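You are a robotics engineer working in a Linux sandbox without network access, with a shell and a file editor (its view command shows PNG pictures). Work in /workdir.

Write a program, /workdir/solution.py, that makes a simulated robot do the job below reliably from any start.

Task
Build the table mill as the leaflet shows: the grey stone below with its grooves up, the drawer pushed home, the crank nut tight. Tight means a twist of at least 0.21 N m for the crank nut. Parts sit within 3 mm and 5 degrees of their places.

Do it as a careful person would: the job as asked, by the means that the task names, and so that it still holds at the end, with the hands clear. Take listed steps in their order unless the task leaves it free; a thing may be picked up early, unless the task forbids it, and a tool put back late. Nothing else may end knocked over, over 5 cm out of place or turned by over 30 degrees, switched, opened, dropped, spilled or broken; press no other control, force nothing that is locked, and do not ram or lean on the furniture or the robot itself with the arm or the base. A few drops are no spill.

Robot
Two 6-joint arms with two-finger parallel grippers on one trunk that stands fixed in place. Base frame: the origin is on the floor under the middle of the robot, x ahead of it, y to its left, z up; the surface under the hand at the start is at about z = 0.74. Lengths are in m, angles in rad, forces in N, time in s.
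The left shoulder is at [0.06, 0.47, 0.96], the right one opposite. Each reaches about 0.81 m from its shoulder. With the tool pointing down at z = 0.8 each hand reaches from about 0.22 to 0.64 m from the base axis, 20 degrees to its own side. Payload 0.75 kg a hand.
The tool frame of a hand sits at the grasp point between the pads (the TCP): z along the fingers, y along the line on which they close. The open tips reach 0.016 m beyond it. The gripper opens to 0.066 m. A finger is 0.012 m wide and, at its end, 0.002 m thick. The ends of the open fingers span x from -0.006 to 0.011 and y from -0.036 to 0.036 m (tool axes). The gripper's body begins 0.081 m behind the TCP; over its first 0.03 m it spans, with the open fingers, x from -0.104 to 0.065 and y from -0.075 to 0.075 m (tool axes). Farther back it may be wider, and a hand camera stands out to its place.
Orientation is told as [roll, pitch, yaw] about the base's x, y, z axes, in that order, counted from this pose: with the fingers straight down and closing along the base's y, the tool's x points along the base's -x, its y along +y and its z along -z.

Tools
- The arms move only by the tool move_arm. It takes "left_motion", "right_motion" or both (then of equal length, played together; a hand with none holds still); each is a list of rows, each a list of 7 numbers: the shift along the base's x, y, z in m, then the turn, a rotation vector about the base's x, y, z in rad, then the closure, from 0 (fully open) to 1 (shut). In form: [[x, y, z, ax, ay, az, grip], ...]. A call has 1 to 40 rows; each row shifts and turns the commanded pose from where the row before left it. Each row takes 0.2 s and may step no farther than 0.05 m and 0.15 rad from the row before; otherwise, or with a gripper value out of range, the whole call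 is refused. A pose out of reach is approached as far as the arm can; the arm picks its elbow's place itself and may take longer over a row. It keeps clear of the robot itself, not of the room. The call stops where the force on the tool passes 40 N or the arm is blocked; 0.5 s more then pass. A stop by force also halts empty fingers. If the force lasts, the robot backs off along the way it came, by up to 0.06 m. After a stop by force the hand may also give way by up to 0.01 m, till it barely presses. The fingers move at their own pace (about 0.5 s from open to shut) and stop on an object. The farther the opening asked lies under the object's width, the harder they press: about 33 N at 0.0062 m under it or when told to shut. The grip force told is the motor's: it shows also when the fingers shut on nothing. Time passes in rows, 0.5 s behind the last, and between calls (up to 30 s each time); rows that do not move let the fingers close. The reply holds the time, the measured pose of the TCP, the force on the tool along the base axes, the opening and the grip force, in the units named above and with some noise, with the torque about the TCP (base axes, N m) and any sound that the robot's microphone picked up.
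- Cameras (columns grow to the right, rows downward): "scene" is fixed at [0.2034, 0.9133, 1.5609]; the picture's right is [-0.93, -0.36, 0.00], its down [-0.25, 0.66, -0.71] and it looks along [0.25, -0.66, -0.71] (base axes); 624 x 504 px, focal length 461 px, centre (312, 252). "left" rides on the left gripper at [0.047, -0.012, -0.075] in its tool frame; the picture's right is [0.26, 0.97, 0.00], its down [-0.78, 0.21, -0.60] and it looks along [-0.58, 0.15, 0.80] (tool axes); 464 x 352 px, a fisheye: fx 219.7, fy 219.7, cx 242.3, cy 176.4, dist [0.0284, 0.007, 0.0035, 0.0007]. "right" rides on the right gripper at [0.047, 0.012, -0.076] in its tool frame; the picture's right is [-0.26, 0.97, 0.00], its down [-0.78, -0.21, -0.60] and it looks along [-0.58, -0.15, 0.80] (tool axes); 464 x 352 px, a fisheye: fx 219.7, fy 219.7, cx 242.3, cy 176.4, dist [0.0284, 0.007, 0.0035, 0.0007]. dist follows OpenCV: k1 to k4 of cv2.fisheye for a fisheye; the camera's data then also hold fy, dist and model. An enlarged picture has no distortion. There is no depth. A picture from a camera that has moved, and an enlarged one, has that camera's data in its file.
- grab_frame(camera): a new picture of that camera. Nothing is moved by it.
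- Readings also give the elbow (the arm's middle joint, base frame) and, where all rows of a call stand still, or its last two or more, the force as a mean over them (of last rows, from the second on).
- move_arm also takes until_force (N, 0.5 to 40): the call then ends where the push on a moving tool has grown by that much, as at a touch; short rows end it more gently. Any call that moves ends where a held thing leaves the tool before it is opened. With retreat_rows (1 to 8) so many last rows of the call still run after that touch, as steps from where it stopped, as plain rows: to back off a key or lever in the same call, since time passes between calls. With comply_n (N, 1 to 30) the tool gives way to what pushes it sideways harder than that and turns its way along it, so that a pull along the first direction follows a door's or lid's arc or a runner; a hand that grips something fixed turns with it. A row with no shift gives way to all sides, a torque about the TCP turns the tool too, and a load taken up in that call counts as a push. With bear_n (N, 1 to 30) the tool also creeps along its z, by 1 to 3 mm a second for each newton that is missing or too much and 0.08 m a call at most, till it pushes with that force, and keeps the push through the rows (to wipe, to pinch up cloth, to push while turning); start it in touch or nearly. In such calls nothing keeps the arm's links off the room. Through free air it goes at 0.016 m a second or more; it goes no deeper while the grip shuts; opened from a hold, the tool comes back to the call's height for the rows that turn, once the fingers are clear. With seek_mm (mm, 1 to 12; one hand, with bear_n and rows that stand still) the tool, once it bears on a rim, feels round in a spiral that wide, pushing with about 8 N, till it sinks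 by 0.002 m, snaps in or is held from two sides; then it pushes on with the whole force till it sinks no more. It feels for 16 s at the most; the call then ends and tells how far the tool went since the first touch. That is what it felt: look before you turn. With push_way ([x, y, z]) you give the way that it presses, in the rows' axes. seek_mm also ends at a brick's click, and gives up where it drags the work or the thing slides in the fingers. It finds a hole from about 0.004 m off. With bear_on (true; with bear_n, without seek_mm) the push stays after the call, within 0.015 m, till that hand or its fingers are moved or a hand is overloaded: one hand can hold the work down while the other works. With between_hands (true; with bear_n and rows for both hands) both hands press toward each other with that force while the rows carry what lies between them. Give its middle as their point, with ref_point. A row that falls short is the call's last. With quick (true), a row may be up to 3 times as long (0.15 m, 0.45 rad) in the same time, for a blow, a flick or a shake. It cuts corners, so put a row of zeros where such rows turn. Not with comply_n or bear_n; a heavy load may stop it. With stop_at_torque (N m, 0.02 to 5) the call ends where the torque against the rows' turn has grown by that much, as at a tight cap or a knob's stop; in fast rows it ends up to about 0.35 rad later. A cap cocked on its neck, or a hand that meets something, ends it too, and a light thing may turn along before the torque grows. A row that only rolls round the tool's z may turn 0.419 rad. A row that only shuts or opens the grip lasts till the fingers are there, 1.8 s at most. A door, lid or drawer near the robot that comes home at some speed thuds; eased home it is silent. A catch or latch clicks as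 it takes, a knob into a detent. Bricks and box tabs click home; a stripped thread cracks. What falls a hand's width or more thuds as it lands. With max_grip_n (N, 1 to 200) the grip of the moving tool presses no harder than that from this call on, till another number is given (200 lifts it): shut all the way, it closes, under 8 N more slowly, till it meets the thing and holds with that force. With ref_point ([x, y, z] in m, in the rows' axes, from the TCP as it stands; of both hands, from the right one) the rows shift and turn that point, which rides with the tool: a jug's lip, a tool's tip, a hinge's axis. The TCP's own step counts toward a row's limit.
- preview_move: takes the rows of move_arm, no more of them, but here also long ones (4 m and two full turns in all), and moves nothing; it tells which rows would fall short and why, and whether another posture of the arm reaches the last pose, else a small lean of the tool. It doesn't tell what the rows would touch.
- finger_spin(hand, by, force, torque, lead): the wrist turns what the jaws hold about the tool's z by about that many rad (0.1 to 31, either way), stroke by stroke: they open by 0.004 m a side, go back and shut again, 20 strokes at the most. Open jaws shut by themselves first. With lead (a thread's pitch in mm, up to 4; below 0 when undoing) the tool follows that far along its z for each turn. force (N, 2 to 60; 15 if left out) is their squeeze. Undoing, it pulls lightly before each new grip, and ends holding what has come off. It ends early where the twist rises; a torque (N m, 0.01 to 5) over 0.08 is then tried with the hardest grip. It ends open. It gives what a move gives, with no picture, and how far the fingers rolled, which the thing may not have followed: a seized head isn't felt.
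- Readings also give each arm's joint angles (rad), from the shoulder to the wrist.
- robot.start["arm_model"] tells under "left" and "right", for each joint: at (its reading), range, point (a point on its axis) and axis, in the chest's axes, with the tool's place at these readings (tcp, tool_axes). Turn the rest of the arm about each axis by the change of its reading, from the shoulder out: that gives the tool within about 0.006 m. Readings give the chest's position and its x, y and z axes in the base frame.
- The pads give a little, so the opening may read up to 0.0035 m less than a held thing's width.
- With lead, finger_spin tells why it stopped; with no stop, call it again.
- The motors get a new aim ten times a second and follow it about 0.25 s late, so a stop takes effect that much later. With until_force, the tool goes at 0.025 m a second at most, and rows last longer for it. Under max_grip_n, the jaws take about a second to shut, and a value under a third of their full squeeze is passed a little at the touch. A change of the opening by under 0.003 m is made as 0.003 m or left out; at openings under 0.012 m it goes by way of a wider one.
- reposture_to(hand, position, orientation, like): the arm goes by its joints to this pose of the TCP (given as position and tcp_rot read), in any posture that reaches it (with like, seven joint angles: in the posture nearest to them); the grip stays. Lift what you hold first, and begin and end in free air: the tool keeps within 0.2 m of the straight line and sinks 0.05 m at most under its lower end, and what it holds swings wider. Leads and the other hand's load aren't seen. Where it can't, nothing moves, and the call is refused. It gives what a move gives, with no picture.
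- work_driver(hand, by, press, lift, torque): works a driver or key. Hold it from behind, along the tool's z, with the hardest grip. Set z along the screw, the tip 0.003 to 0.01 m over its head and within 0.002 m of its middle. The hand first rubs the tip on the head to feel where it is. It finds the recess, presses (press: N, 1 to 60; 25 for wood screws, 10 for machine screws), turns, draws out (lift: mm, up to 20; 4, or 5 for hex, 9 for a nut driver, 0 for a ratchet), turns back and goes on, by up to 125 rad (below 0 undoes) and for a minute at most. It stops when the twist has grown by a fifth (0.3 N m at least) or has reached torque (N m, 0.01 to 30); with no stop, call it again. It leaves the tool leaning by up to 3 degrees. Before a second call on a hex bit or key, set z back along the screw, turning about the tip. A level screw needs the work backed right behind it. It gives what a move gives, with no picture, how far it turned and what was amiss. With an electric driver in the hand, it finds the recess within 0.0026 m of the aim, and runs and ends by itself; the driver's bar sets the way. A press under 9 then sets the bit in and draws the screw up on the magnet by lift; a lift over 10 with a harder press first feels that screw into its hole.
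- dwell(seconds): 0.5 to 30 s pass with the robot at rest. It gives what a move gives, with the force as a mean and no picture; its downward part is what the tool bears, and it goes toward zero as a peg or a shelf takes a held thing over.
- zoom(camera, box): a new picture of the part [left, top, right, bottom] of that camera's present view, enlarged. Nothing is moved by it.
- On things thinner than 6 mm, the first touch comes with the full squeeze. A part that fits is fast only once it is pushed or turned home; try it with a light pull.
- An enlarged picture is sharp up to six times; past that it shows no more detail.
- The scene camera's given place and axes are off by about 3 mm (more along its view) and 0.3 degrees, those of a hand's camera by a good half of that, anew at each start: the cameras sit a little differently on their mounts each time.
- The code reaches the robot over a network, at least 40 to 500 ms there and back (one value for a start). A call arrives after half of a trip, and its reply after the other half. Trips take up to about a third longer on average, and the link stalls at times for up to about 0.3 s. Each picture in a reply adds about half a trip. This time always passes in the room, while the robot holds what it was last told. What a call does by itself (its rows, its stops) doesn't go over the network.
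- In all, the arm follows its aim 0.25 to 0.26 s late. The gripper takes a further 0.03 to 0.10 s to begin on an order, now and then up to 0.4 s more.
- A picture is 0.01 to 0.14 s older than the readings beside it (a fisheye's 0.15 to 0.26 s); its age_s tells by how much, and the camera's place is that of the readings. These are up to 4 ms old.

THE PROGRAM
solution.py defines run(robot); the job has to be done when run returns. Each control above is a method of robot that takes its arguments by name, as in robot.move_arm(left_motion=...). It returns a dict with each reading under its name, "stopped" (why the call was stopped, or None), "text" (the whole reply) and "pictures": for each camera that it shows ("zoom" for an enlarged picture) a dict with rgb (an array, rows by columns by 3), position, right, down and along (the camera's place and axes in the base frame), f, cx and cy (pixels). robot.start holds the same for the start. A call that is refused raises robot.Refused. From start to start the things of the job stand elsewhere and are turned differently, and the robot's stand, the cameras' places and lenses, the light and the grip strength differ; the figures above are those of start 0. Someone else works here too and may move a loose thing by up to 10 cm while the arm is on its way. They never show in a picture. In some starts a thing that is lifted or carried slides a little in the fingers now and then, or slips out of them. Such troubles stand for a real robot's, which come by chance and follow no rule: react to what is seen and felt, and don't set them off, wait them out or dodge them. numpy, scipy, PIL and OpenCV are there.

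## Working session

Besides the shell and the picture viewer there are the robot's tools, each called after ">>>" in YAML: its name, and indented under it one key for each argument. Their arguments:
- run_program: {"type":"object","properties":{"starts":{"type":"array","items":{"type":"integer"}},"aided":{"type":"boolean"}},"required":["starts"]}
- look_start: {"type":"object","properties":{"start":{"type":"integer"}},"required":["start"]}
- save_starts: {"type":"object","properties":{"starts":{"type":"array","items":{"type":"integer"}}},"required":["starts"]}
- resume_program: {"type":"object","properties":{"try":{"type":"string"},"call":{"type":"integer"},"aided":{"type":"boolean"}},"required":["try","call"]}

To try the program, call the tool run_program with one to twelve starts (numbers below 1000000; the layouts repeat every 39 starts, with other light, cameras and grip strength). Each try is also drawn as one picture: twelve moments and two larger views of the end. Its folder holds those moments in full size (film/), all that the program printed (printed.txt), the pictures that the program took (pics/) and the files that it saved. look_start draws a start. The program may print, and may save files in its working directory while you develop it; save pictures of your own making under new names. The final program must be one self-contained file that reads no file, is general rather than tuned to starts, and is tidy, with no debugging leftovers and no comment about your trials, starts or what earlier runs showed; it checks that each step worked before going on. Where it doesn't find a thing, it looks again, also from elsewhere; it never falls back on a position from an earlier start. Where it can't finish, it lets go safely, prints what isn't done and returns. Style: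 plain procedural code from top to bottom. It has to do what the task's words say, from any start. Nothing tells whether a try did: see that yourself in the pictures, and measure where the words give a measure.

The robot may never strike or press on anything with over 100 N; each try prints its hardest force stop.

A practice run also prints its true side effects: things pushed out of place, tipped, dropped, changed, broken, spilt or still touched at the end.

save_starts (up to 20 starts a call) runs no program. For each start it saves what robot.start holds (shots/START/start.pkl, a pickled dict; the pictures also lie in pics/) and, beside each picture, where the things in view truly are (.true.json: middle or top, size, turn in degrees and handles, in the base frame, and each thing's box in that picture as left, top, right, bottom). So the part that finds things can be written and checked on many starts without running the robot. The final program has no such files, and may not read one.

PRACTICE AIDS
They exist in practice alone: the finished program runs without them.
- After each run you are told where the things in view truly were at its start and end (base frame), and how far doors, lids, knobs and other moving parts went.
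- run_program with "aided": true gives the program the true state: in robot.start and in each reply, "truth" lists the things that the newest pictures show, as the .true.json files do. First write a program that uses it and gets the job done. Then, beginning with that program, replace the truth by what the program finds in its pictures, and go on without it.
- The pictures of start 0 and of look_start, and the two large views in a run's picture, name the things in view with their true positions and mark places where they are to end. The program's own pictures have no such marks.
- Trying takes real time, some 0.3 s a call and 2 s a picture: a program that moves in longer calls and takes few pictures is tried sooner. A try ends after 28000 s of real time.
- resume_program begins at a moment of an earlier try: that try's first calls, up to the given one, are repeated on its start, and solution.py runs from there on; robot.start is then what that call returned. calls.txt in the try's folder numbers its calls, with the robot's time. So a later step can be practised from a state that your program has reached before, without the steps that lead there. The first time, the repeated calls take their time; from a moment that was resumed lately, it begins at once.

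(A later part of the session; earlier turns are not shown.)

```bash
cd /workdir && wc -l src/*.py dev/*.py && cat src/10_geom.py src/20_models.py
```

```text
  175 src/10_geom.py
  109 src/20_models.py
  208 src/30_vision.py
  216 src/40_arm.py
  125 src/50_look.py
  171 src/55_find.py
  408 src/60_plan.py
  153 src/70_act.py
   87 src/80_job.py
   28 dev/e1.py
   22 dev/e2.py
    1 dev/env.py
    2 dev/env2.py
  100 dev/hooks.py
   59 dev/lib0.py
   21 dev/mock.py
   61 dev/models0.py
   66 dev/photo.py
   20 dev/tools.py
 2032 total
import cv2
import numpy as np
from scipy.spatial import ConvexHull, cKDTree
from scipy.spatial.transform import Rotation

MM = 0.001
DEG = np.pi / 180
UP = np.array([0.0, 0.0, 1.0])


# ---------------------------------------------------------------- poses (4 x 4 matrices)

def rot(vector):
    return cv2.Rodrigues(np.asarray(vector, float))[0]


def rotvec(R):
    return Rotation.from_matrix(R).as_rotvec()


def rot_x(a):
    return rot([a, 0, 0])


def rot_y(a):
    return rot([0, a, 0])


def rot_z(a):
    return rot([0, 0, a])


def pose(p=(0, 0, 0), R=np.eye(3)):
    T = np.eye(4)
    T[:3, :3] = R
    T[:3, 3] = p
    return T


def inv(T):
    return pose(-T[:3, :3].T @ T[:3, 3], T[:3, :3].T)


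def apply(T, points):
    return np.asarray(points) @ T[:3, :3].T + T[:3, 3]


def shifted(T, shift):
    T = T.copy()
    T[..., :3, 3] += shift
    return T


def twist(d, centre):
    """The motion that shifts by d[:3] and turns by d[3:] about centre."""
    R = rot(d[3:])
    return pose(centre + d[:3] - R @ centre, R)


def difference(A, B):
    """Shift and turn that take pose B to pose A."""
    return np.r_[A[:3, 3] - B[:3, 3], rotvec(A[:3, :3] @ B[:3, :3].T)]


def norm(v):
    return np.linalg.norm(v, axis=-1)


def unit(v):
    return v / np.maximum(norm(v), 1e-12)[..., None]


def wrap(a, period=2 * np.pi):
    return (a + period / 2) % period - period / 2


def heading(v):
    return np.arctan2(v[1], v[0])


def lean(T):
    return np.arccos(np.clip(T[2, 2], -1, 1))


def turn_between(a, b):
    """The shortest turn that takes direction a to direction b."""
    axis = np.cross(a, b)
    return rot(unit(axis) * np.arctan2(norm(axis), a @ b))


# ---------------------------------------------------------------- solids (given in mm)

def skin(rings, paint, closed=False):
    """A solid from rings of points, each anticlockwise seen from above, listed from the bottom up."""
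    rings = np.array(rings, float)
    m, n = rings.shape[:2]
    paints = [paint] * m if isinstance(paint, str) else paint
    i = np.arange(n)
    faces, colours = [], []
    for k in range(m if closed else m - 1):
        a, b = k * n + i, k * n + (i + 1) % n
        c, d = (k + 1) % m * n + (i + 1) % n, (k + 1) % m * n + i
        faces += [np.c_[a, b, c], np.c_[a, c, d]]
        colours += [paints[k]] * 2 * n
    points = rings.reshape(-1, 3)
    if not closed:
        points = np.r_[points, [rings[0].mean(0), rings[-1].mean(0)]]
        top = (m - 1) * n
        faces += [np.c_[(i + 1) % n, i, i * 0 + m * n], np.c_[top + i, top + (i + 1) % n, i * 0 + m * n + 1]]
        colours += [paints[0]] * n + [paints[-1]] * n
    return points, np.concatenate(faces), colours


def lathe(profile, paint, n=24, at=(0, 0), hollow=False):
    """A turned solid from (radius, z) pairs; with few sides the radius is that of the flats."""
    a = (np.arange(n) + 0.5) * 2 * np.pi / n
    k = 1 / np.cos(np.pi / n) ** (1 if n <= 8 else 0.67)
    return skin([np.c_[at[0] + k * r * np.cos(a), at[1] + k * r * np.sin(a), a * 0 + z] for r, z in profile],
                paint, hollow)


def prism(outline, z0, z1, paint):
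    return skin([[(x, y, z) for x, y in outline] for z in (z0, z1)], paint)


def rectangle(x0, x1, y0, y1, z, inset=0):
    return [(x0 + inset, y0 + inset, z), (x1 - inset, y0 + inset, z), (x1 - inset, y1 - inset, z),
            (x0 + inset, y1 - inset, z)]


def box(x0, x1, y0, y1, z0, z1, paint, bevel=0):
    rings = [rectangle(x0, x1, y0, y1, z0), rectangle(x0, x1, y0, y1, z1 - bevel)]
    return skin(rings + ([rectangle(x0, x1, y0, y1, z1, bevel)] if bevel else []), paint)


def hole(x, y, z, r):
    """A hole is drawn as a dark spot."""
    return lathe([(r, z - 0.5), (r, z + 0.02)], 'dark', 16, (x, y))


def placed(solid, R=np.eye(3), shift=(0, 0, 0)):
    faces = solid[1] if np.linalg.det(R) > 0 else solid[1][:, ::-1]
    return solid[0] @ R.T + shift, faces, solid[2]


def mesh(*solids, grain=4):
    """Joins solids and lists their edges with the faces on both sides. grain: how finely it is felt over."""
    first = np.cumsum([0] + [len(s[0]) for s in solids])
    V = np.concatenate([s[0] for s in solids]) * MM
    F = np.concatenate([s[1] + k for s, k in zip(solids, first)])
    paint = np.concatenate([s[2] for s in solids])
    area = np.cross(V[F[:, 1]] - V[F[:, 0]], V[F[:, 2]] - V[F[:, 0]]) / 2
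    N = unit(area)
    ends = np.sort(F[:, [0, 1, 1, 2, 2, 0]].reshape(-1, 2), axis=1)
    order = np.lexsort(ends.T)
    sides = (order // 3).reshape(-1, 2)
    bend = (N[sides[:, 0]] * N[sides[:, 1]]).sum(1)
    drawn = (bend < np.cos(24 * DEG)) | (paint[sides[:, 0]] != paint[sides[:, 1]])
    keep = drawn | (bend < 0.9999)
    centre = (V.min(0) + V.max(0)) / 2
    return dict(V=V, F=F, N=N, area=norm(area), paint=paint, E=ends[order[::2]][keep], sides=sides[keep],
                drawn=drawn[keep], centre=centre, half=V.max(0) - centre, radius=norm(V - centre).max(),
                mass_centre=np.average(V[F].mean(1), 0, norm(area)), grain=grain * MM)


def dots(m, spacing):
    """Points spread evenly over a mesh."""
    if spacing not in m:
        rng = np.random.default_rng(0)
        faces = rng.choice(len(m['F']), int(4 * m['area'].sum() / spacing ** 2), p=m['area'] / m['area'].sum())
        inner = (m['V'][m['F'][faces]] * rng.dirichlet([1, 1, 1], len(faces))[..., None]).sum(1)
        rims = [np.linspace(a, b, int(norm(b - a) / spacing) + 2) for a, b in m['V'][m['E'][m['drawn']]]]
        points = np.concatenate(rims + [inner])
        m[spacing] = points[np.unique(np.round(points / spacing) @ [1, 1e3, 1e6], return_index=True)[1]]
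    return m[spacing]


# ---------------------------------------------------------------- the kit

TABLE_TOP = 0.740
MAT_TOP = 0.752
QUARTERS = [rot_z(k * np.pi / 2) for k in range(4)]
HALF_TURN = QUARTERS[2]
LEG_HOLES = [(68, -68), (68, 68), (-68, -68), (-68, 68)]
STUD = (0, -140)


def nut_solid():
    a = np.arange(36) * np.pi / 18
    lobes = 13.9 + 1.15 * np.cos(6 * a)
    rings = [(8.8, 0), (8.8, 6.7), (lobes, 6.7), (lobes, 17.8), (4.6, 17.8), (4.6, 0)]
    return skin([np.c_[r * np.cos(a), r * np.sin(a), a * 0 + z] for r, z in rings], 'brass', True)


def frame_solids():
    half = [box(-80, 80, 57, 79, 0, 12, 'maple'), box(26, 38, -57, 57, 0, 12, 'maple'),
            box(-26, 26, 26, 38, 0, 12, 'maple'), hole(68, 68, 12, 6), hole(-68, 68, 12, 6)]
    return half + [placed(s, HALF_TURN) for s in half]


MESH = dict(
    base=mesh(box(-85, 85, -85, 85, 44, 60, 'oak'), box(-85, 85, -174.5, 85, 0, 8, 'oak'),
              box(-83, 83, 27.7, 83, 8, 44, 'oak'), box(-83, 83, -83, -27.7, 8, 44, 'oak'),
              box(-31.7, 31.7, -171.3, -85, 8, 60, 'oak'), box(-155, -85, -40, 40, 0, 8, 'oak'),
              box(-154, -85, 27.5, 37, 8, 15.3, 'walnut', 3), box(-154, -85, -37, -27.5, 8, 15.3, 'walnut', 3),
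              *[hole(x, y, 60, 5.5) for x, y in LEG_HOLES],
              *[placed(box(64, 76, -18, 18, 60, 68, 'walnut', 3), R) for R in QUARTERS],
              lathe([(13.5, 60), (13.5, 65), (11.4, 68), (7, 68), (5.3, 66), (5.3, 60)], 'brass', hollow=True),
              lathe([(14, 60), (14, 66)], 'brass', at=STUD), lathe([(4, 66), (4, 97), (2.8, 98)], 'steel', 16, STUD)),
    mat=mesh(box(-245, 105, -515, 425, -12, 0, 'mat')),
    rack=mesh(box(-17, 17, -92, 92, 0, 14, 'walnut')),
    block=mesh(box(-17, 17, -17, 17, 0, 24.6, 'oak')),
    drawer=mesh(skin([rectangle(-25.2, 38.8, -26, 26, z, inset) for z, inset in ((0, 0), (32, 0), (32, 4), (3, 4))],
                     'maple'),
                placed(lathe([(3.5, 25), (6, 37), (5, 39.2)], 'brass', 16), rot_y(-np.pi / 2), (0, 0, 16.5))),
    bed=mesh(lathe([(50, 0), (50, 9), (50, 17.4), (50, 24), (14.2, 24), (14.2, 0)],
                   ['grey', 'iron'] + ['grey'] * 4, 40, hollow=True)),
    spindle=mesh(lathe([(3.5, 0), (5, 2), (5, 62), (3.5, 64)], 'steel', 16)),
    rynd=mesh(lathe([(24, 0), (24, 2), (16, 2), (16, 11), (13.5, 14), (5.5, 14), (5.5, 0)], 'iron', hollow=True)),
    runner=mesh(lathe([(50, 0), (50, 11.2), (50, 21.6), (50, 30), (16.5, 30), (16.5, 0)],
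                      ['cream', 'iron'] + ['cream'] * 4, 40, hollow=True)),
    case=mesh(lathe([(63, 0), (63, 74), (26, 74), (26, 64), (56, 64), (56, 0)], 'maple', 8, hollow=True),
              *[lathe([(63.8, z), (63.8, z + 5.5), (62, z + 5.5), (62, z)], 'brass', 8, hollow=True)
                for z in (14.5, 52.5)]),
    damsel=mesh(lathe([(9.4, 0), (9.4, 12), (6.8, 16), (6.8, 28.4), (8.9, 30), (8.9, 53), (7, 55)], 'brass', 16)),
    leg=mesh(lathe([(3, 0), (5, 3), (5, 14.5), (8.9, 14.5), (8.9, 24), (8.3, 26), (8.3, 104), (8.9, 106),
                    (8.9, 115.5), (5, 115.5), (5, 127), (3, 130)], 'walnut', 16)),
    frame=mesh(*frame_solids()),
    hopper=mesh(lathe([(22, 0), (22, 14), (32, 14), (32, 18), (29, 18), (48, 56), (48, 72), (44, 72), (44, 56),
                       (20, 14), (20, 0)], 'walnut', 4, hollow=True)),
    lid=mesh(box(-49, 49, -49, 49, 7.5, 11.6, 'maple'), box(-40, 40, -40, 40, 0, 7.5, 'maple'),
             lathe([(8.9, 11.6), (8.9, 28), (6, 31)], 'walnut', 16)),
    crank=mesh(lathe([(13, 0), (13, 14), (4.6, 14), (4.6, 0)], 'iron', hollow=True),
               box(10, 59, -6.6, 6.6, 0.5, 8, 'iron'),
               prism([(-10, 7.5), (-37.6, 18.4), (-43.6, 0), (-37.6, -18.4), (-10, -7.5)], 0.5, 13.7, 'iron'),
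               lathe([(7.8, 8), (7.8, 43), (5.3, 46)], 'red', 16, (53, 0))),
    nut=mesh(nut_solid()))

# In how many turns about its upright axis a part looks the same; ROUND stands for any.
ROUND = 24
FOLD = dict(drawer=1, bed=ROUND, spindle=ROUND, rynd=ROUND, runner=ROUND, case=8, damsel=ROUND, leg=ROUND, frame=2,
            hopper=4, lid=4, crank=1, nut=6)

# Where the fingers may pinch a part: the middle, the heading of the closing line in degrees (None: upright), the
# width, how far the tips reach past the middle, and a cost for the less firm holds.
PINCHES = dict(
    drawer=[((x, 0, 25), 90, 52, 6, 0.1) for x in (-14, 7, 28)]
    + [((x, y, 26), 90, 4, 6, 0.3) for x in (-5, 18) for y in (-24, 24)]
    + [((x, 0, 28), 0, 4, 5, 0.5) for x in (-23.2, 36.8)],
    bed=[((0, 32, 22), 90, 39, 11, 0)],
    spindle=[((0, 0, z), 90, 10, 7, cost) for z, cost in ((54, 0), (44, 0.2))],
    rynd=[((0, 0, 10), 90, 32, 4.5, 0)],
    runner=[((0, 33, 28), 90, 36, 9, 0)],
    case=[((0, 44.5, 71), 90, 38, 10, 0)],
    damsel=[((0, 0, z), 90, 18, 7, cost) for z, cost in ((47, 0), (38, 0.3), (7, 0.5))],
    leg=[((0, 0, z), 90, 17, 9, 0) for z in (35, 50, 65, 80, 95)],
    frame=[((x, 68, 7), 90, 22, 5, abs(x) / 100) for x in (-52, 0, 52)]
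    + [((32, y, 7), 0, 12, 5, abs(y) / 150) for y in (-44, 0, 44)] + [((0, 32, 7), 90, 12, 5, 0)],
    hopper=[((x, 46, 65), 90, 4, 6, abs(x) / 50) for x in (-20, 0, 20)] + [((0, 0, 6), 90, 44, 6, 0.3)],
    lid=[((0, 0, 22), a, 18, 6, 0) for a in range(0, 90, 15)],
    crank=[((0, 0, 9), a, 26, 6, 0) for a in (60, 75, 90, 105, 120)] + [((-33, 0, 8), 90, 33, 5, 1.5)]
    + [((24, 0, 5), 90, 13, 3, 1.0)] + [((53, 0, 30), a, 16, 8, 1 + 2 * np.sin(a * DEG)) for a in range(0, 180, 15)],
    nut=[((0, 0, 13), 90, 26, 5, 0)])


# ---------------------------------------------------------------- the robot's shape

def finger_meshes(side):
    """A finger's end, whose edges are known exactly, and the rest of it."""
    flip = np.diag([1, side, 1])
    joint = rectangle(-17.6, 16.8, 4.4, 21.8, -28)
    end = mesh(placed(skin([joint, rectangle(-1.6, 8.5, -0.1, 1, 16)], 'hand'), flip), grain=2)
    lengthwise = (end['V'][end['E']][:, :, 2] > -20 * MM).any(1)
    end.update({key: end[key][lengthwise] for key in ('E', 'sides', 'drawn')})
    rest = [rectangle(-22, 22, 6, 27, -85), rectangle(-28, 29, 6, 27, -56), rectangle(-24, 29, 5, 27, -43), joint]
    return end, mesh(placed(skin(rest, 'hand'), flip), grain=6)


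FINGER = {side: finger_meshes(side) for side in (1, -1)}
PALM = mesh(box(-24, 22, -76, 76, -112, -81, 'hand'), box(-28, 28, -25, 25, -215, -112, 'hand'),
            box(-105, -24, -23, 23, -122, -81, 'hand'), grain=10)
CAMERA_MOUNT = mesh(box(22, 65, -24, 24, -88, -70, 'hand'), grain=7)
LINK = mesh(lathe([(34, -25), (34, 300)], 'hand', 8), grain=20)
PEDESTAL = mesh(lathe([(105, -220), (105, -60), (60, -60), (60, 40)], 'hand', 8), grain=20)
```

```bash
cd /workdir && cat src/30_vision.py src/40_arm.py
```

```text
# ---------------------------------------------------------------- pictures and rays

def picture(data):
    """A picture with its camera's pose and its colour gradients."""
    R = np.array([data['right'], data['down'], data['along']], float).T
    image = cv2.GaussianBlur(data['rgb'].astype(np.float32), (0, 0), 0.8)
    light = cv2.GaussianBlur(image.mean(2), (0, 0), 3)
    valid = np.ones(light.shape, np.uint8)
    dist = data['dist'] if data.get('model') == 'fisheye' else None
    if dist is not None:
        v, u = np.indices(light.shape)
        valid = (np.hypot(u - data['cx'], v - data['cy']) < 1.08 * data['f']).astype(np.uint8)
    valid = cv2.erode(valid, np.ones((7, 7)), borderType=cv2.BORDER_CONSTANT, borderValue=0)
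    return dict(T=pose(data['position'], Rotation.from_matrix(R).as_matrix()), f=data['f'], dist=dist, image=image,
                c=np.array([data['cx'], data['cy']]) - 0.5, valid=valid, gain=1 / (light + 30), robot=[],
                gx=cv2.Sobel(image, -1, 1, 0) / 8, gy=cv2.Sobel(image, -1, 0, 1) / 8)


def project(pic, points):
    X = (points - pic['T'][:3, 3]) @ pic['T'][:3, :3]
    if pic['dist'] is None:
        return X[..., :2] / np.maximum(X[..., 2:], 1e-4) * pic['f'] + pic['c']
    r = np.maximum(np.hypot(X[..., 0], X[..., 1]), 1e-9)
    a = np.arctan2(r, X[..., 2])
    a = a * np.polyval(np.r_[pic['dist'][::-1], 1], a * a)
    return X[..., :2] * (a / r * pic['f'])[..., None] + pic['c']


def pixel(pic, layer, u):
    """The values of an array at the nearest pixels."""
    h, w = pic['valid'].shape
    return layer[np.clip(u[..., 1] + 0.5, 0, h - 1).astype(int), np.clip(u[..., 0] + 0.5, 0, w - 1).astype(int)]


def hidden(eye, points, bodies, slack=0.5 * MM):
    """Which points lie behind one of the bodies, (mesh, pose) pairs, as seen from eye."""
    out = np.zeros(len(points), bool)
    rays = points - eye
    length = norm(rays)
    rays = rays / length[:, None]
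    for m, T in bodies:
        to = apply(T, m['centre']) - eye
        along = np.clip(rays @ to, 0, length)
        near = np.nonzero(~out & (norm(rays * along[:, None] - to) < m['radius']))[0]
        if len(near):
            corners = (apply(T, m['V']) - eye)[m['F']]
            a, b, c = corners.transpose(1, 0, 2)
            walls = np.array([np.cross(b, c), np.cross(c, a), np.cross(a, b)])
            volume = (walls[0] * a).sum(1)
            front = volume < -1e-14
            walls = (walls[:, front] / volume[front, None]).astype(np.float32)
            ends = (rays[near] * (length[near, None] - slack)).astype(np.float32)
            u, v, w = ends @ walls[0].T, ends @ walls[1].T, ends @ walls[2].T
            out[near] = ((u >= 0) & (v >= 0) & (w >= 0) & (u + v + w > 1)).any(1)
    return out


def outline(pic, bodies, others, gap=3.0, most=700):
    """Points on the edges of the bodies that the picture shows, with the edges' directions."""
    eye = pic['T'][:3, 3]
    starts, ends = [], []
    for m, T in bodies:
        front = ((apply(inv(T), eye) - m['V'][m['F'][:, 0]]) * m['N']).sum(1)[m['sides']] > 0
        E = m['E'][(m['drawn'] & front.any(1)) | (front[:, 0] != front[:, 1])]
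        starts.append(apply(T, m['V'][E[:, 0]]))
        ends.append(apply(T, m['V'][E[:, 1]]))
    a, b = np.concatenate(starts), np.concatenate(ends)
    total = np.r_[0, np.cumsum(norm(unit(a - eye) - unit(b - eye)) * pic['f'] + 1e-9)]
    at = np.arange(0.5, total[-1], max(gap, total[-1] / (5 * most)))
    k = np.searchsorted(total, at) - 1
    points = a[k] + (b - a)[k] * ((at - total[k]) / (total[k + 1] - total[k]))[:, None]
    seen = np.nonzero(pixel(pic, pic['valid'], project(pic, points)))[0]
    seen = seen[~hidden(eye, points[seen], pic['robot'] + others + bodies)]
    if len(seen) > most:
        seen = seen[np.linspace(0, len(seen) - 1, most).astype(int)]
    return points[seen], unit(b - a)[k[seen]]


def linearise(pic, points, along, centre):
    """Pixels, edge normals, and the pixels' change under a small motion about centre."""
    u = project(pic, points)
    J = np.stack([(project(pic, points + e * 1e-5) - u) / 1e-5 for e in np.eye(3)], -1)
    t = unit((J @ along[:, :, None])[..., 0])
    return u, np.c_[-t[:, 1], t[:, 0]], np.concatenate([J, np.cross((points - centre)[:, None], J)], -1)


def edge_peaks(pic, u, n, reach):
    """Offsets and strengths of the picture's edges along the normals."""
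    s = np.arange(-reach - 1, reach + 2)
    at = (u[:, None] + s[:, None] * n[:, None]).astype(np.float32)
    gx, gy = [cv2.remap(pic[k], at, None, cv2.INTER_CUBIC, borderMode=cv2.BORDER_REPLICATE) for k in ('gx', 'gy')]
    nx, ny = n[:, 0, None, None], n[:, 1, None, None]
    across, along = norm(gx * nx + gy * ny), norm(gy * nx - gx * ny)
    left, mid, right = across[:, :-2], across[:, 1:-1], across[:, 2:]
    peak = (mid > left) & (mid >= right)
    offset = s[1:-1] + np.where(peak, 0.5 * (left - right) / np.minimum(left - 2 * mid + right, -1e-6), 0)
    g = np.maximum(mid - 1.5 * along[:, 1:-1], 0) * pixel(pic, pic['gain'] * pic['valid'], at[:, 1:-1])
    return offset, peak * g * g / (g * g + 0.045 ** 2)


def edge_maps(pic, spread):
    """For eight edge directions, how near each pixel is to such an edge."""
    if spread not in pic:
        maps = []
        size = 2 * int(2 * spread) + 1
        for a in np.arange(8) * np.pi / 8:
            c, s = np.cos(a), np.sin(a)
            across, along = norm(pic['gx'] * c + pic['gy'] * s), norm(pic['gy'] * c - pic['gx'] * s)
            g = np.maximum(across - 1.2 * along, 0) * pic['gain'] * pic['valid']
            g = (g * g / (g * g + 0.05 ** 2)).astype(np.float32)
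            wide = cv2.dilate(g, cv2.getStructuringElement(cv2.MORPH_ELLIPSE, (size // 2 | 1, size // 2 | 1)))
            wide = cv2.GaussianBlur(wide, (0, 0), spread / 2)
            maps.append((wide - 0.6 * cv2.GaussianBlur(wide, (0, 0), 3 * spread + 3)) * pic['valid'])
        pic[spread] = np.array(maps)
    return pic[spread]


def edge_votes(pic, u, n, spread):
    """The edge maps' values at pixels u (..., points, 2) for edges with normals n."""
    maps = edge_maps(pic, spread)
    _, h, w = maps.shape
    k = np.round(np.arctan2(n[:, 1], n[:, 0]) / (np.pi / 8)).astype(int) % 8
    return maps[k, np.clip(u[..., 1] + 0.5, 0, h - 1).astype(int), np.clip(u[..., 0] + 0.5, 0, w - 1).astype(int)]


# ---------------------------------------------------------------- fitting models to pictures

def spread_of(shift, turn):
    """A prior as a matrix whose columns are standard deviations of the motion."""
    return np.diag(np.r_[np.broadcast_to(shift, 3), np.broadcast_to(turn, 3)].astype(float))


def rough_guesses(pic, bodies, others, centre, prior, count):
    """The likeliest motions of the bodies within the prior, by random search on the edge maps."""
    points, along = outline(pic, bodies, others, most=260)
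    if len(points) < 12:
        return []
    u, n, J = linearise(pic, points, along, centre)
    J = (J @ prior).astype(np.float32)
    size, axes = np.linalg.eigh(np.einsum('nij,nik->jk', J, J) / len(u))
    size = np.sqrt(np.maximum(size, 1e-9))
    if size.max() < 1.5:
        return []
    rng = np.random.default_rng(0)
    z = rng.normal(size=(2500, prior.shape[1])) * 1.2
    for spread in (5, 3, 3, 2, 2):
        at = u + (z.astype(np.float32) @ J.reshape(-1, J.shape[2]).T).reshape(len(z), -1, 2)
        z = z[np.argsort(0.002 * (z * z).sum(1) - edge_votes(pic, at, n, spread).mean(1))]
        best = []
        far = np.ones(len(z), bool)
        while far.any() and len(best) < 16:
            best.append(z[far.argmax()])
            far &= norm((z - best[-1]) @ axes * size) > spread
        best = np.array(best)
        noise = rng.normal(size=(70, *best.shape)) * np.minimum(0.4 * spread / size, 0.7) @ axes.T
        z = np.r_[best, (best + noise).reshape(-1, best.shape[1])]
    return list(best[:count])


def refine(pics, bodies, others, centre, prior, z, widths, most=700):
    """Draws the bodies' edges onto the pictures' edges. z is the motion in units of the prior."""
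    fit = dict(motion=np.eye(4), score=0.0, count=0, support=0.0, info=np.zeros((6, 6)), z=z)
    for width in widths:
        motion = twist(prior @ z, centre)
        moved = [(m, motion @ T) for m, T in bodies]
        rows, offsets, strengths = [], [], []
        for pic in pics:
            points, along = outline(pic, moved, others, most=most)
            if len(points):
                u, n, J = linearise(pic, points, along, apply(motion, centre))
                offset, strength = edge_peaks(pic, u, n, int(2.5 * width + 2))
                rows.append((n[:, None] @ J)[:, 0])
                offsets.append(offset)
                strengths.append(strength)
        if sum(map(len, rows)) < 8:
            return fit
        J, offset, strength = np.concatenate(rows), np.concatenate(offsets), np.concatenate(strengths)
        A = J @ prior
        step = np.zeros(len(z))
        for sigma in np.geomspace(width, max(0.6 * width, 0.6), 6):
            w = strength * np.exp(-0.5 * ((offset - (A @ step)[:, None]) / sigma) ** 2)
            total = w.sum(1)
            target = (w * offset).sum(1) / (total + 1e-9)
            weight = total / (total + 0.25) / (4 * sigma * sigma)
            H = A.T @ (A * weight[:, None]) + np.eye(len(z))
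            step = np.linalg.solve(H, A.T @ (weight * target) - z)
        z = z + step
        match = (strength * np.exp(-0.5 * (offset - (A @ step)[:, None]) ** 2)).max(1)
        fit = dict(motion=twist(prior @ z, centre), score=match.mean(), count=len(J), support=match.sum(),
                   info=J.T @ (J * weight[:, None]), z=z)
    return fit


def merit(fit):
    return fit['score'] * fit['count'] / (fit['count'] + 15) - 0.002 * fit['z'] @ fit['z']


def align(pics, bodies, others, centre, prior, enough=1.0):
    """The common motion of the bodies that makes them agree best with the pictures.
    The search goes farther afield unless the nearest fit scores enough."""
    fits = [refine(pics, bodies, others, centre, prior, np.zeros(prior.shape[1]), (4, 2, 1.2), 300)]
    if fits[0]['score'] < enough:
        for pic in pics:
            fits += [refine(pics, bodies, others, centre, prior, z, (2.5, 1.2), 300)
                     for z in rough_guesses(pic, bodies, others, centre, prior, 4 - len(pics) // 2)]
    return refine(pics, bodies, others, centre, prior, max(fits, key=merit)['z'], (1.5, 1.0))


# ---------------------------------------------------------------- the arms

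UPPER_ARM, FOREARM, HAND_LENGTH, ELBOW_BEND = 0.3058, 0.3000, 0.1997, 0.1960
FULL_OPENING = 0.066
TOOL_DOWN = np.diag([-1.0, 1.0, -1.0])
OTHER = dict(left='right', right='left')
FRICTION = np.array([3.2, 8.0, 4.0, 2.2, 1.5, 2.5]) * 1e-3     # how far a joint trails its aim, rad
STIFFNESS = np.array([45, 130, 170, 35, 80, 12])               # N m / rad

# What separates the true tool from its reading: six joint offsets, a shift of the arm, a shift of the tool, and a
# remainder (shift, turn) that holds only near the present posture.
ERROR_SPREAD = np.r_[0.010, 0.015, 0.015, [0.04] * 3, [0.008] * 3, [0.002] * 3, [0.0009] * 3, [0.003] * 3]

ARM = {}       # hand -> what is known of that arm
PLACE = {}     # name of a thing -> its pose
RIG = {}       # the robot, and the scene camera's picture


class Setback(Exception):
    """A step did not go as meant, and has to be planned anew."""


def chain(hand, q):
    """The tool's pose, and the joints' places and axes, at joint angles q."""
    shoulder = ARM[hand]['shoulder']
    waist = rot_z(q[0])
    elbow = shoulder + waist @ rot_y(q[1] + ELBOW_BEND)[:, 2] * UPPER_ARM
    forearm = waist @ rot_y(q[1] + q[2])
    wrist = elbow + forearm[:, 2] * FOREARM
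    rolled = forearm @ rot_z(q[3])
    R = rolled @ rot_y(q[4]) @ rot_z(q[5])
    return (pose(wrist + R[:, 2] * HAND_LENGTH, R), np.array([shoulder, shoulder, elbow, wrist, wrist, wrist]),
            np.array([UP, waist[:, 1], waist[:, 1], forearm[:, 2], rolled[:, 1], R[:, 2]]))


def solve(hand, p, R):
    """Joint angles for (arrays of) tool positions and orientations; out of reach, the arm is stretched."""
    w = p - R[..., 2] * HAND_LENGTH - ARM[hand]['shoulder']
    waist = np.arctan2(w[..., 1], w[..., 0])
    elbow = np.arccos(np.clip(((w * w).sum(-1) - UPPER_ARM ** 2 - FOREARM ** 2) / (2 * UPPER_ARM * FOREARM), -1, 1))
    upper = (np.arctan2(np.hypot(w[..., 0], w[..., 1]), w[..., 2])
             - np.arctan2(FOREARM * np.sin(elbow), UPPER_ARM + FOREARM * np.cos(elbow)))
    c, s = np.cos(waist)[..., None], np.sin(waist)[..., None]
    out, y = c * R[..., 0, :] + s * R[..., 1, :], c * R[..., 1, :] - s * R[..., 0, :]
    c, s = np.cos(upper + elbow)[..., None], np.sin(upper + elbow)[..., None]
    x, z = c * out - s * R[..., 2, :], s * out + c * R[..., 2, :]
    return np.stack([waist, upper - ELBOW_BEND, elbow + ELBOW_BEND, np.arctan2(y[..., 2], x[..., 2]),
                     np.arccos(np.clip(z[..., 2], -1, 1)), np.arctan2(z[..., 1], -z[..., 0])], -1)


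def jacobian(hand, q, point):
    _, places, axes = chain(hand, q)
    return np.c_[np.cross(axes, point - places), axes].T


def tool_pose(hand, q=None):
    """Where the tool truly is when the joints read q."""
    error = ARM[hand]['error']
    T = chain(hand, (ARM[hand]['q'] if q is None else q) + error[:6])[0]
    return pose(T[:3, 3] + error[6:9] + T[:3, :3] @ error[9:12] + error[12:15], rot(error[15:]) @ T[:3, :3])


def joints_for(hand, T):
    """What the joints read when the tool is truly at T (one pose or an array of them)."""
    error = ARM[hand]['error']
    R = rot(-error[15:]) @ T[..., :3, :3]
    return solve(hand, T[..., :3, 3] - error[6:9] - R @ error[9:12] - error[12:15], R) - error[:6]


def hand_bodies(T, width, camera=True):
    fingers = [(m, T @ pose([0, side * width / 2, 0])) for side in (1, -1) for m in FINGER[side]]
    return fingers + [(PALM, T)] + [(CAMERA_MOUNT, T)] * camera


def link_bodies(hand, q):
    shoulder, _, elbow, wrist = chain(hand, q + ARM[hand]['error'][:6])[1][:4] + ARM[hand]['error'][6:9]
    return [(LINK, pose(a, turn_between(UP, unit(b - a)))) for a, b in ((shoulder, elbow), (elbow, wrist))]


def arm_bodies(hand, q=None):
    q = ARM[hand]['q'] if q is None else q
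    return hand_bodies(tool_pose(hand, q), ARM[hand]['width']) + link_bodies(hand, q)


def carry_along(hand):
    if ARM[hand]['held']:
        PLACE[ARM[hand]['held']] = tool_pose(hand) @ ARM[hand]['in_hand']


def take_reading(hand, T):
    """Notes the tool's read pose. The error's remainder fades with the way that the arm has gone."""
    arm = ARM[hand]
    q = solve(hand, T[:3, 3], T[:3, :3])
    way = norm(q - arm['q'])
    keep = np.r_[np.ones(12), np.full(6, np.exp(-way / 0.7 - min(10 * way, 0.06)))]
    arm['error'] = arm['error'] * keep
    arm['doubt'] = arm['doubt'] * np.outer(keep, keep) + np.diag((1 - keep ** 2) * ERROR_SPREAD ** 2)
    arm['q'] = q
    carry_along(hand)


def read_pose(reply, hand):
    turn = Rotation.from_euler('xyz', reply[hand + '_tcp_rot']).as_matrix()
    return pose(reply[hand + '_position'], turn @ TOOL_DOWN)


def note(reply):
    for hand, arm in ARM.items():
        take_reading(hand, read_pose(reply, hand))
        arm['width'] = reply[hand + '_width']
        force = reply.get(hand + '_mean force', reply[hand + '_wrist_force'])
        arm['wrench'] = np.r_[force, reply[hand + '_ft_torque']]


def connect(robot):
    RIG.update(robot=robot, scene=picture(robot.start['pictures']['scene']))
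    for hand in OTHER:
        T = read_pose(robot.start, hand)
        lens = picture(robot.start['pictures'][hand])
        ARM[hand] = dict(shoulder=np.add(robot.start['chest position'], robot.start['arm_model'][hand]['point'][1]),
                         error=np.zeros(18), doubt=np.diag(ERROR_SPREAD ** 2), slack=np.zeros(6), grip=0.0, held=None,
                         lens=lens, told_mount=inv(T) @ lens['T'], mount=inv(T) @ lens['T'])
        ARM[hand]['q'] = ARM[hand]['aim'] = solve(hand, T[:3, 3], T[:3, :3])
    note(robot.start)


# ---------------------------------------------------------------- moving

def send(hand, aims, rest=0, **options):
    """Leads the motors' aim through these joint angles. Returns why the arm stopped early, if it did."""
    arm = ARM[hand]
    before = chain(hand, arm['aim'])[0]
    rows = []
    for aim in aims:
        T = chain(hand, aim)[0]
        step = difference(T, before)
        count = int(max(norm(step[:3]) / 0.049, norm(step[3:]) / 0.148)) + 1
        rows += [[*(step / count).tolist(), arm['grip']]] * count
        before, arm['aim'] = T, aim
    rows += [[0, 0, 0, 0, 0, 0, arm['grip']]] * rest
    for first in range(0, len(rows), 40):
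        reply = RIG['robot'].move_arm(**{hand + '_motion': rows[first:first + 40]}, **options)
        note(reply)
        if reply['stopped']:
            arm.update(aim=arm['q'], slack=np.zeros(6))
            return reply['stopped']
    return None


def follow(hand, path, rest=0, **options):
    """Takes the joints through the path, allowing for their friction."""
    arm = ARM[hand]
    at, aim, aims = arm['q'], arm['aim'], []
    for q in path:
        step = q - at
        slack = np.clip(arm['slack'] + step * FRICTION / 0.0005, -FRICTION, FRICTION)
        aim = aim + step + slack - arm['slack']
        aims.append(aim)
        at, arm['slack'] = q, slack
    stopped = send(hand, aims, rest, **options)
    if stopped:
        raise Setback(f'the {hand} arm stopped: {stopped}')


def set_opening(hand, width):
    ARM[hand]['grip'] = float(np.clip(1 - width / FULL_OPENING, 0, 1))
    send(hand, [], 1)


def relax(hand, force=(0, 0, 0)):
    """Shifts the motors' aim until the tool, where it stands, presses with no more than this force."""
    arm = ARM[hand]
    for _ in range(2):
        J = jacobian(hand, arm['q'], chain(hand, arm['q'])[0][:3, 3])
        send(hand, [arm['aim'] + 0.75 * J.T @ (arm['wrench'] + np.r_[force, 0, 0, 0]) / STIFFNESS], 2)
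    arm['slack'] = np.zeros(6)


def miss(hand, T, point):
    """Shift of a point of the tool, and turn, that are left to reach T."""
    return difference(T @ pose(point), tool_pose(hand) @ pose(point))


def settle(hand, T, within=1.0 * MM, point=(0, 0, 0), tries=6):
    """Brings the tool to T, so that this point of it is right to within that much sideways."""
    for _ in range(tries):
        left = miss(hand, T, point)
        turned = norm(left[3:]) < 0.008 + 3 * within
        if turned and norm(left[:3] * [1, 1, 0.5]) < within:
            return
        q = ARM[hand]['q']
        if turned:
            J = jacobian(hand, q, apply(tool_pose(hand), point))
            follow(hand, [q + np.r_[np.linalg.solve(J[:3, :3], left[:3]), 0, 0, 0]], 1)
        else:
            follow(hand, [joints_for(hand, T)], 1)


def slide(hand, T, stride=0.012, push=12.0, pace=0.004):
    """Moves the tool straight to T, stride by stride, unless it has to push harder than that.
    Returns how much of the way is left."""
    start = tool_pose(hand)
    way = difference(T, start)
    length, direction = norm(way[:3]), unit(way[:3])
    free_force = ARM[hand]['wrench'][:3] @ direction
    done = 0.0
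    for count in range(int(length / stride) + 8):
        goal = min(done + stride, length)
        stops = np.linspace(done, goal, int((goal - done) / pace) + 2)[1:] / max(length, 1e-6)
        follow(hand, [joints_for(hand, twist(way * s, start[:3, 3]) @ start) for s in stops])
        done = (tool_pose(hand)[:3, 3] - start[:3, 3]) @ direction
        if done > length - 1.2 * MM or free_force - ARM[hand]['wrench'][:3] @ direction > push:
            break
    return length - done
```

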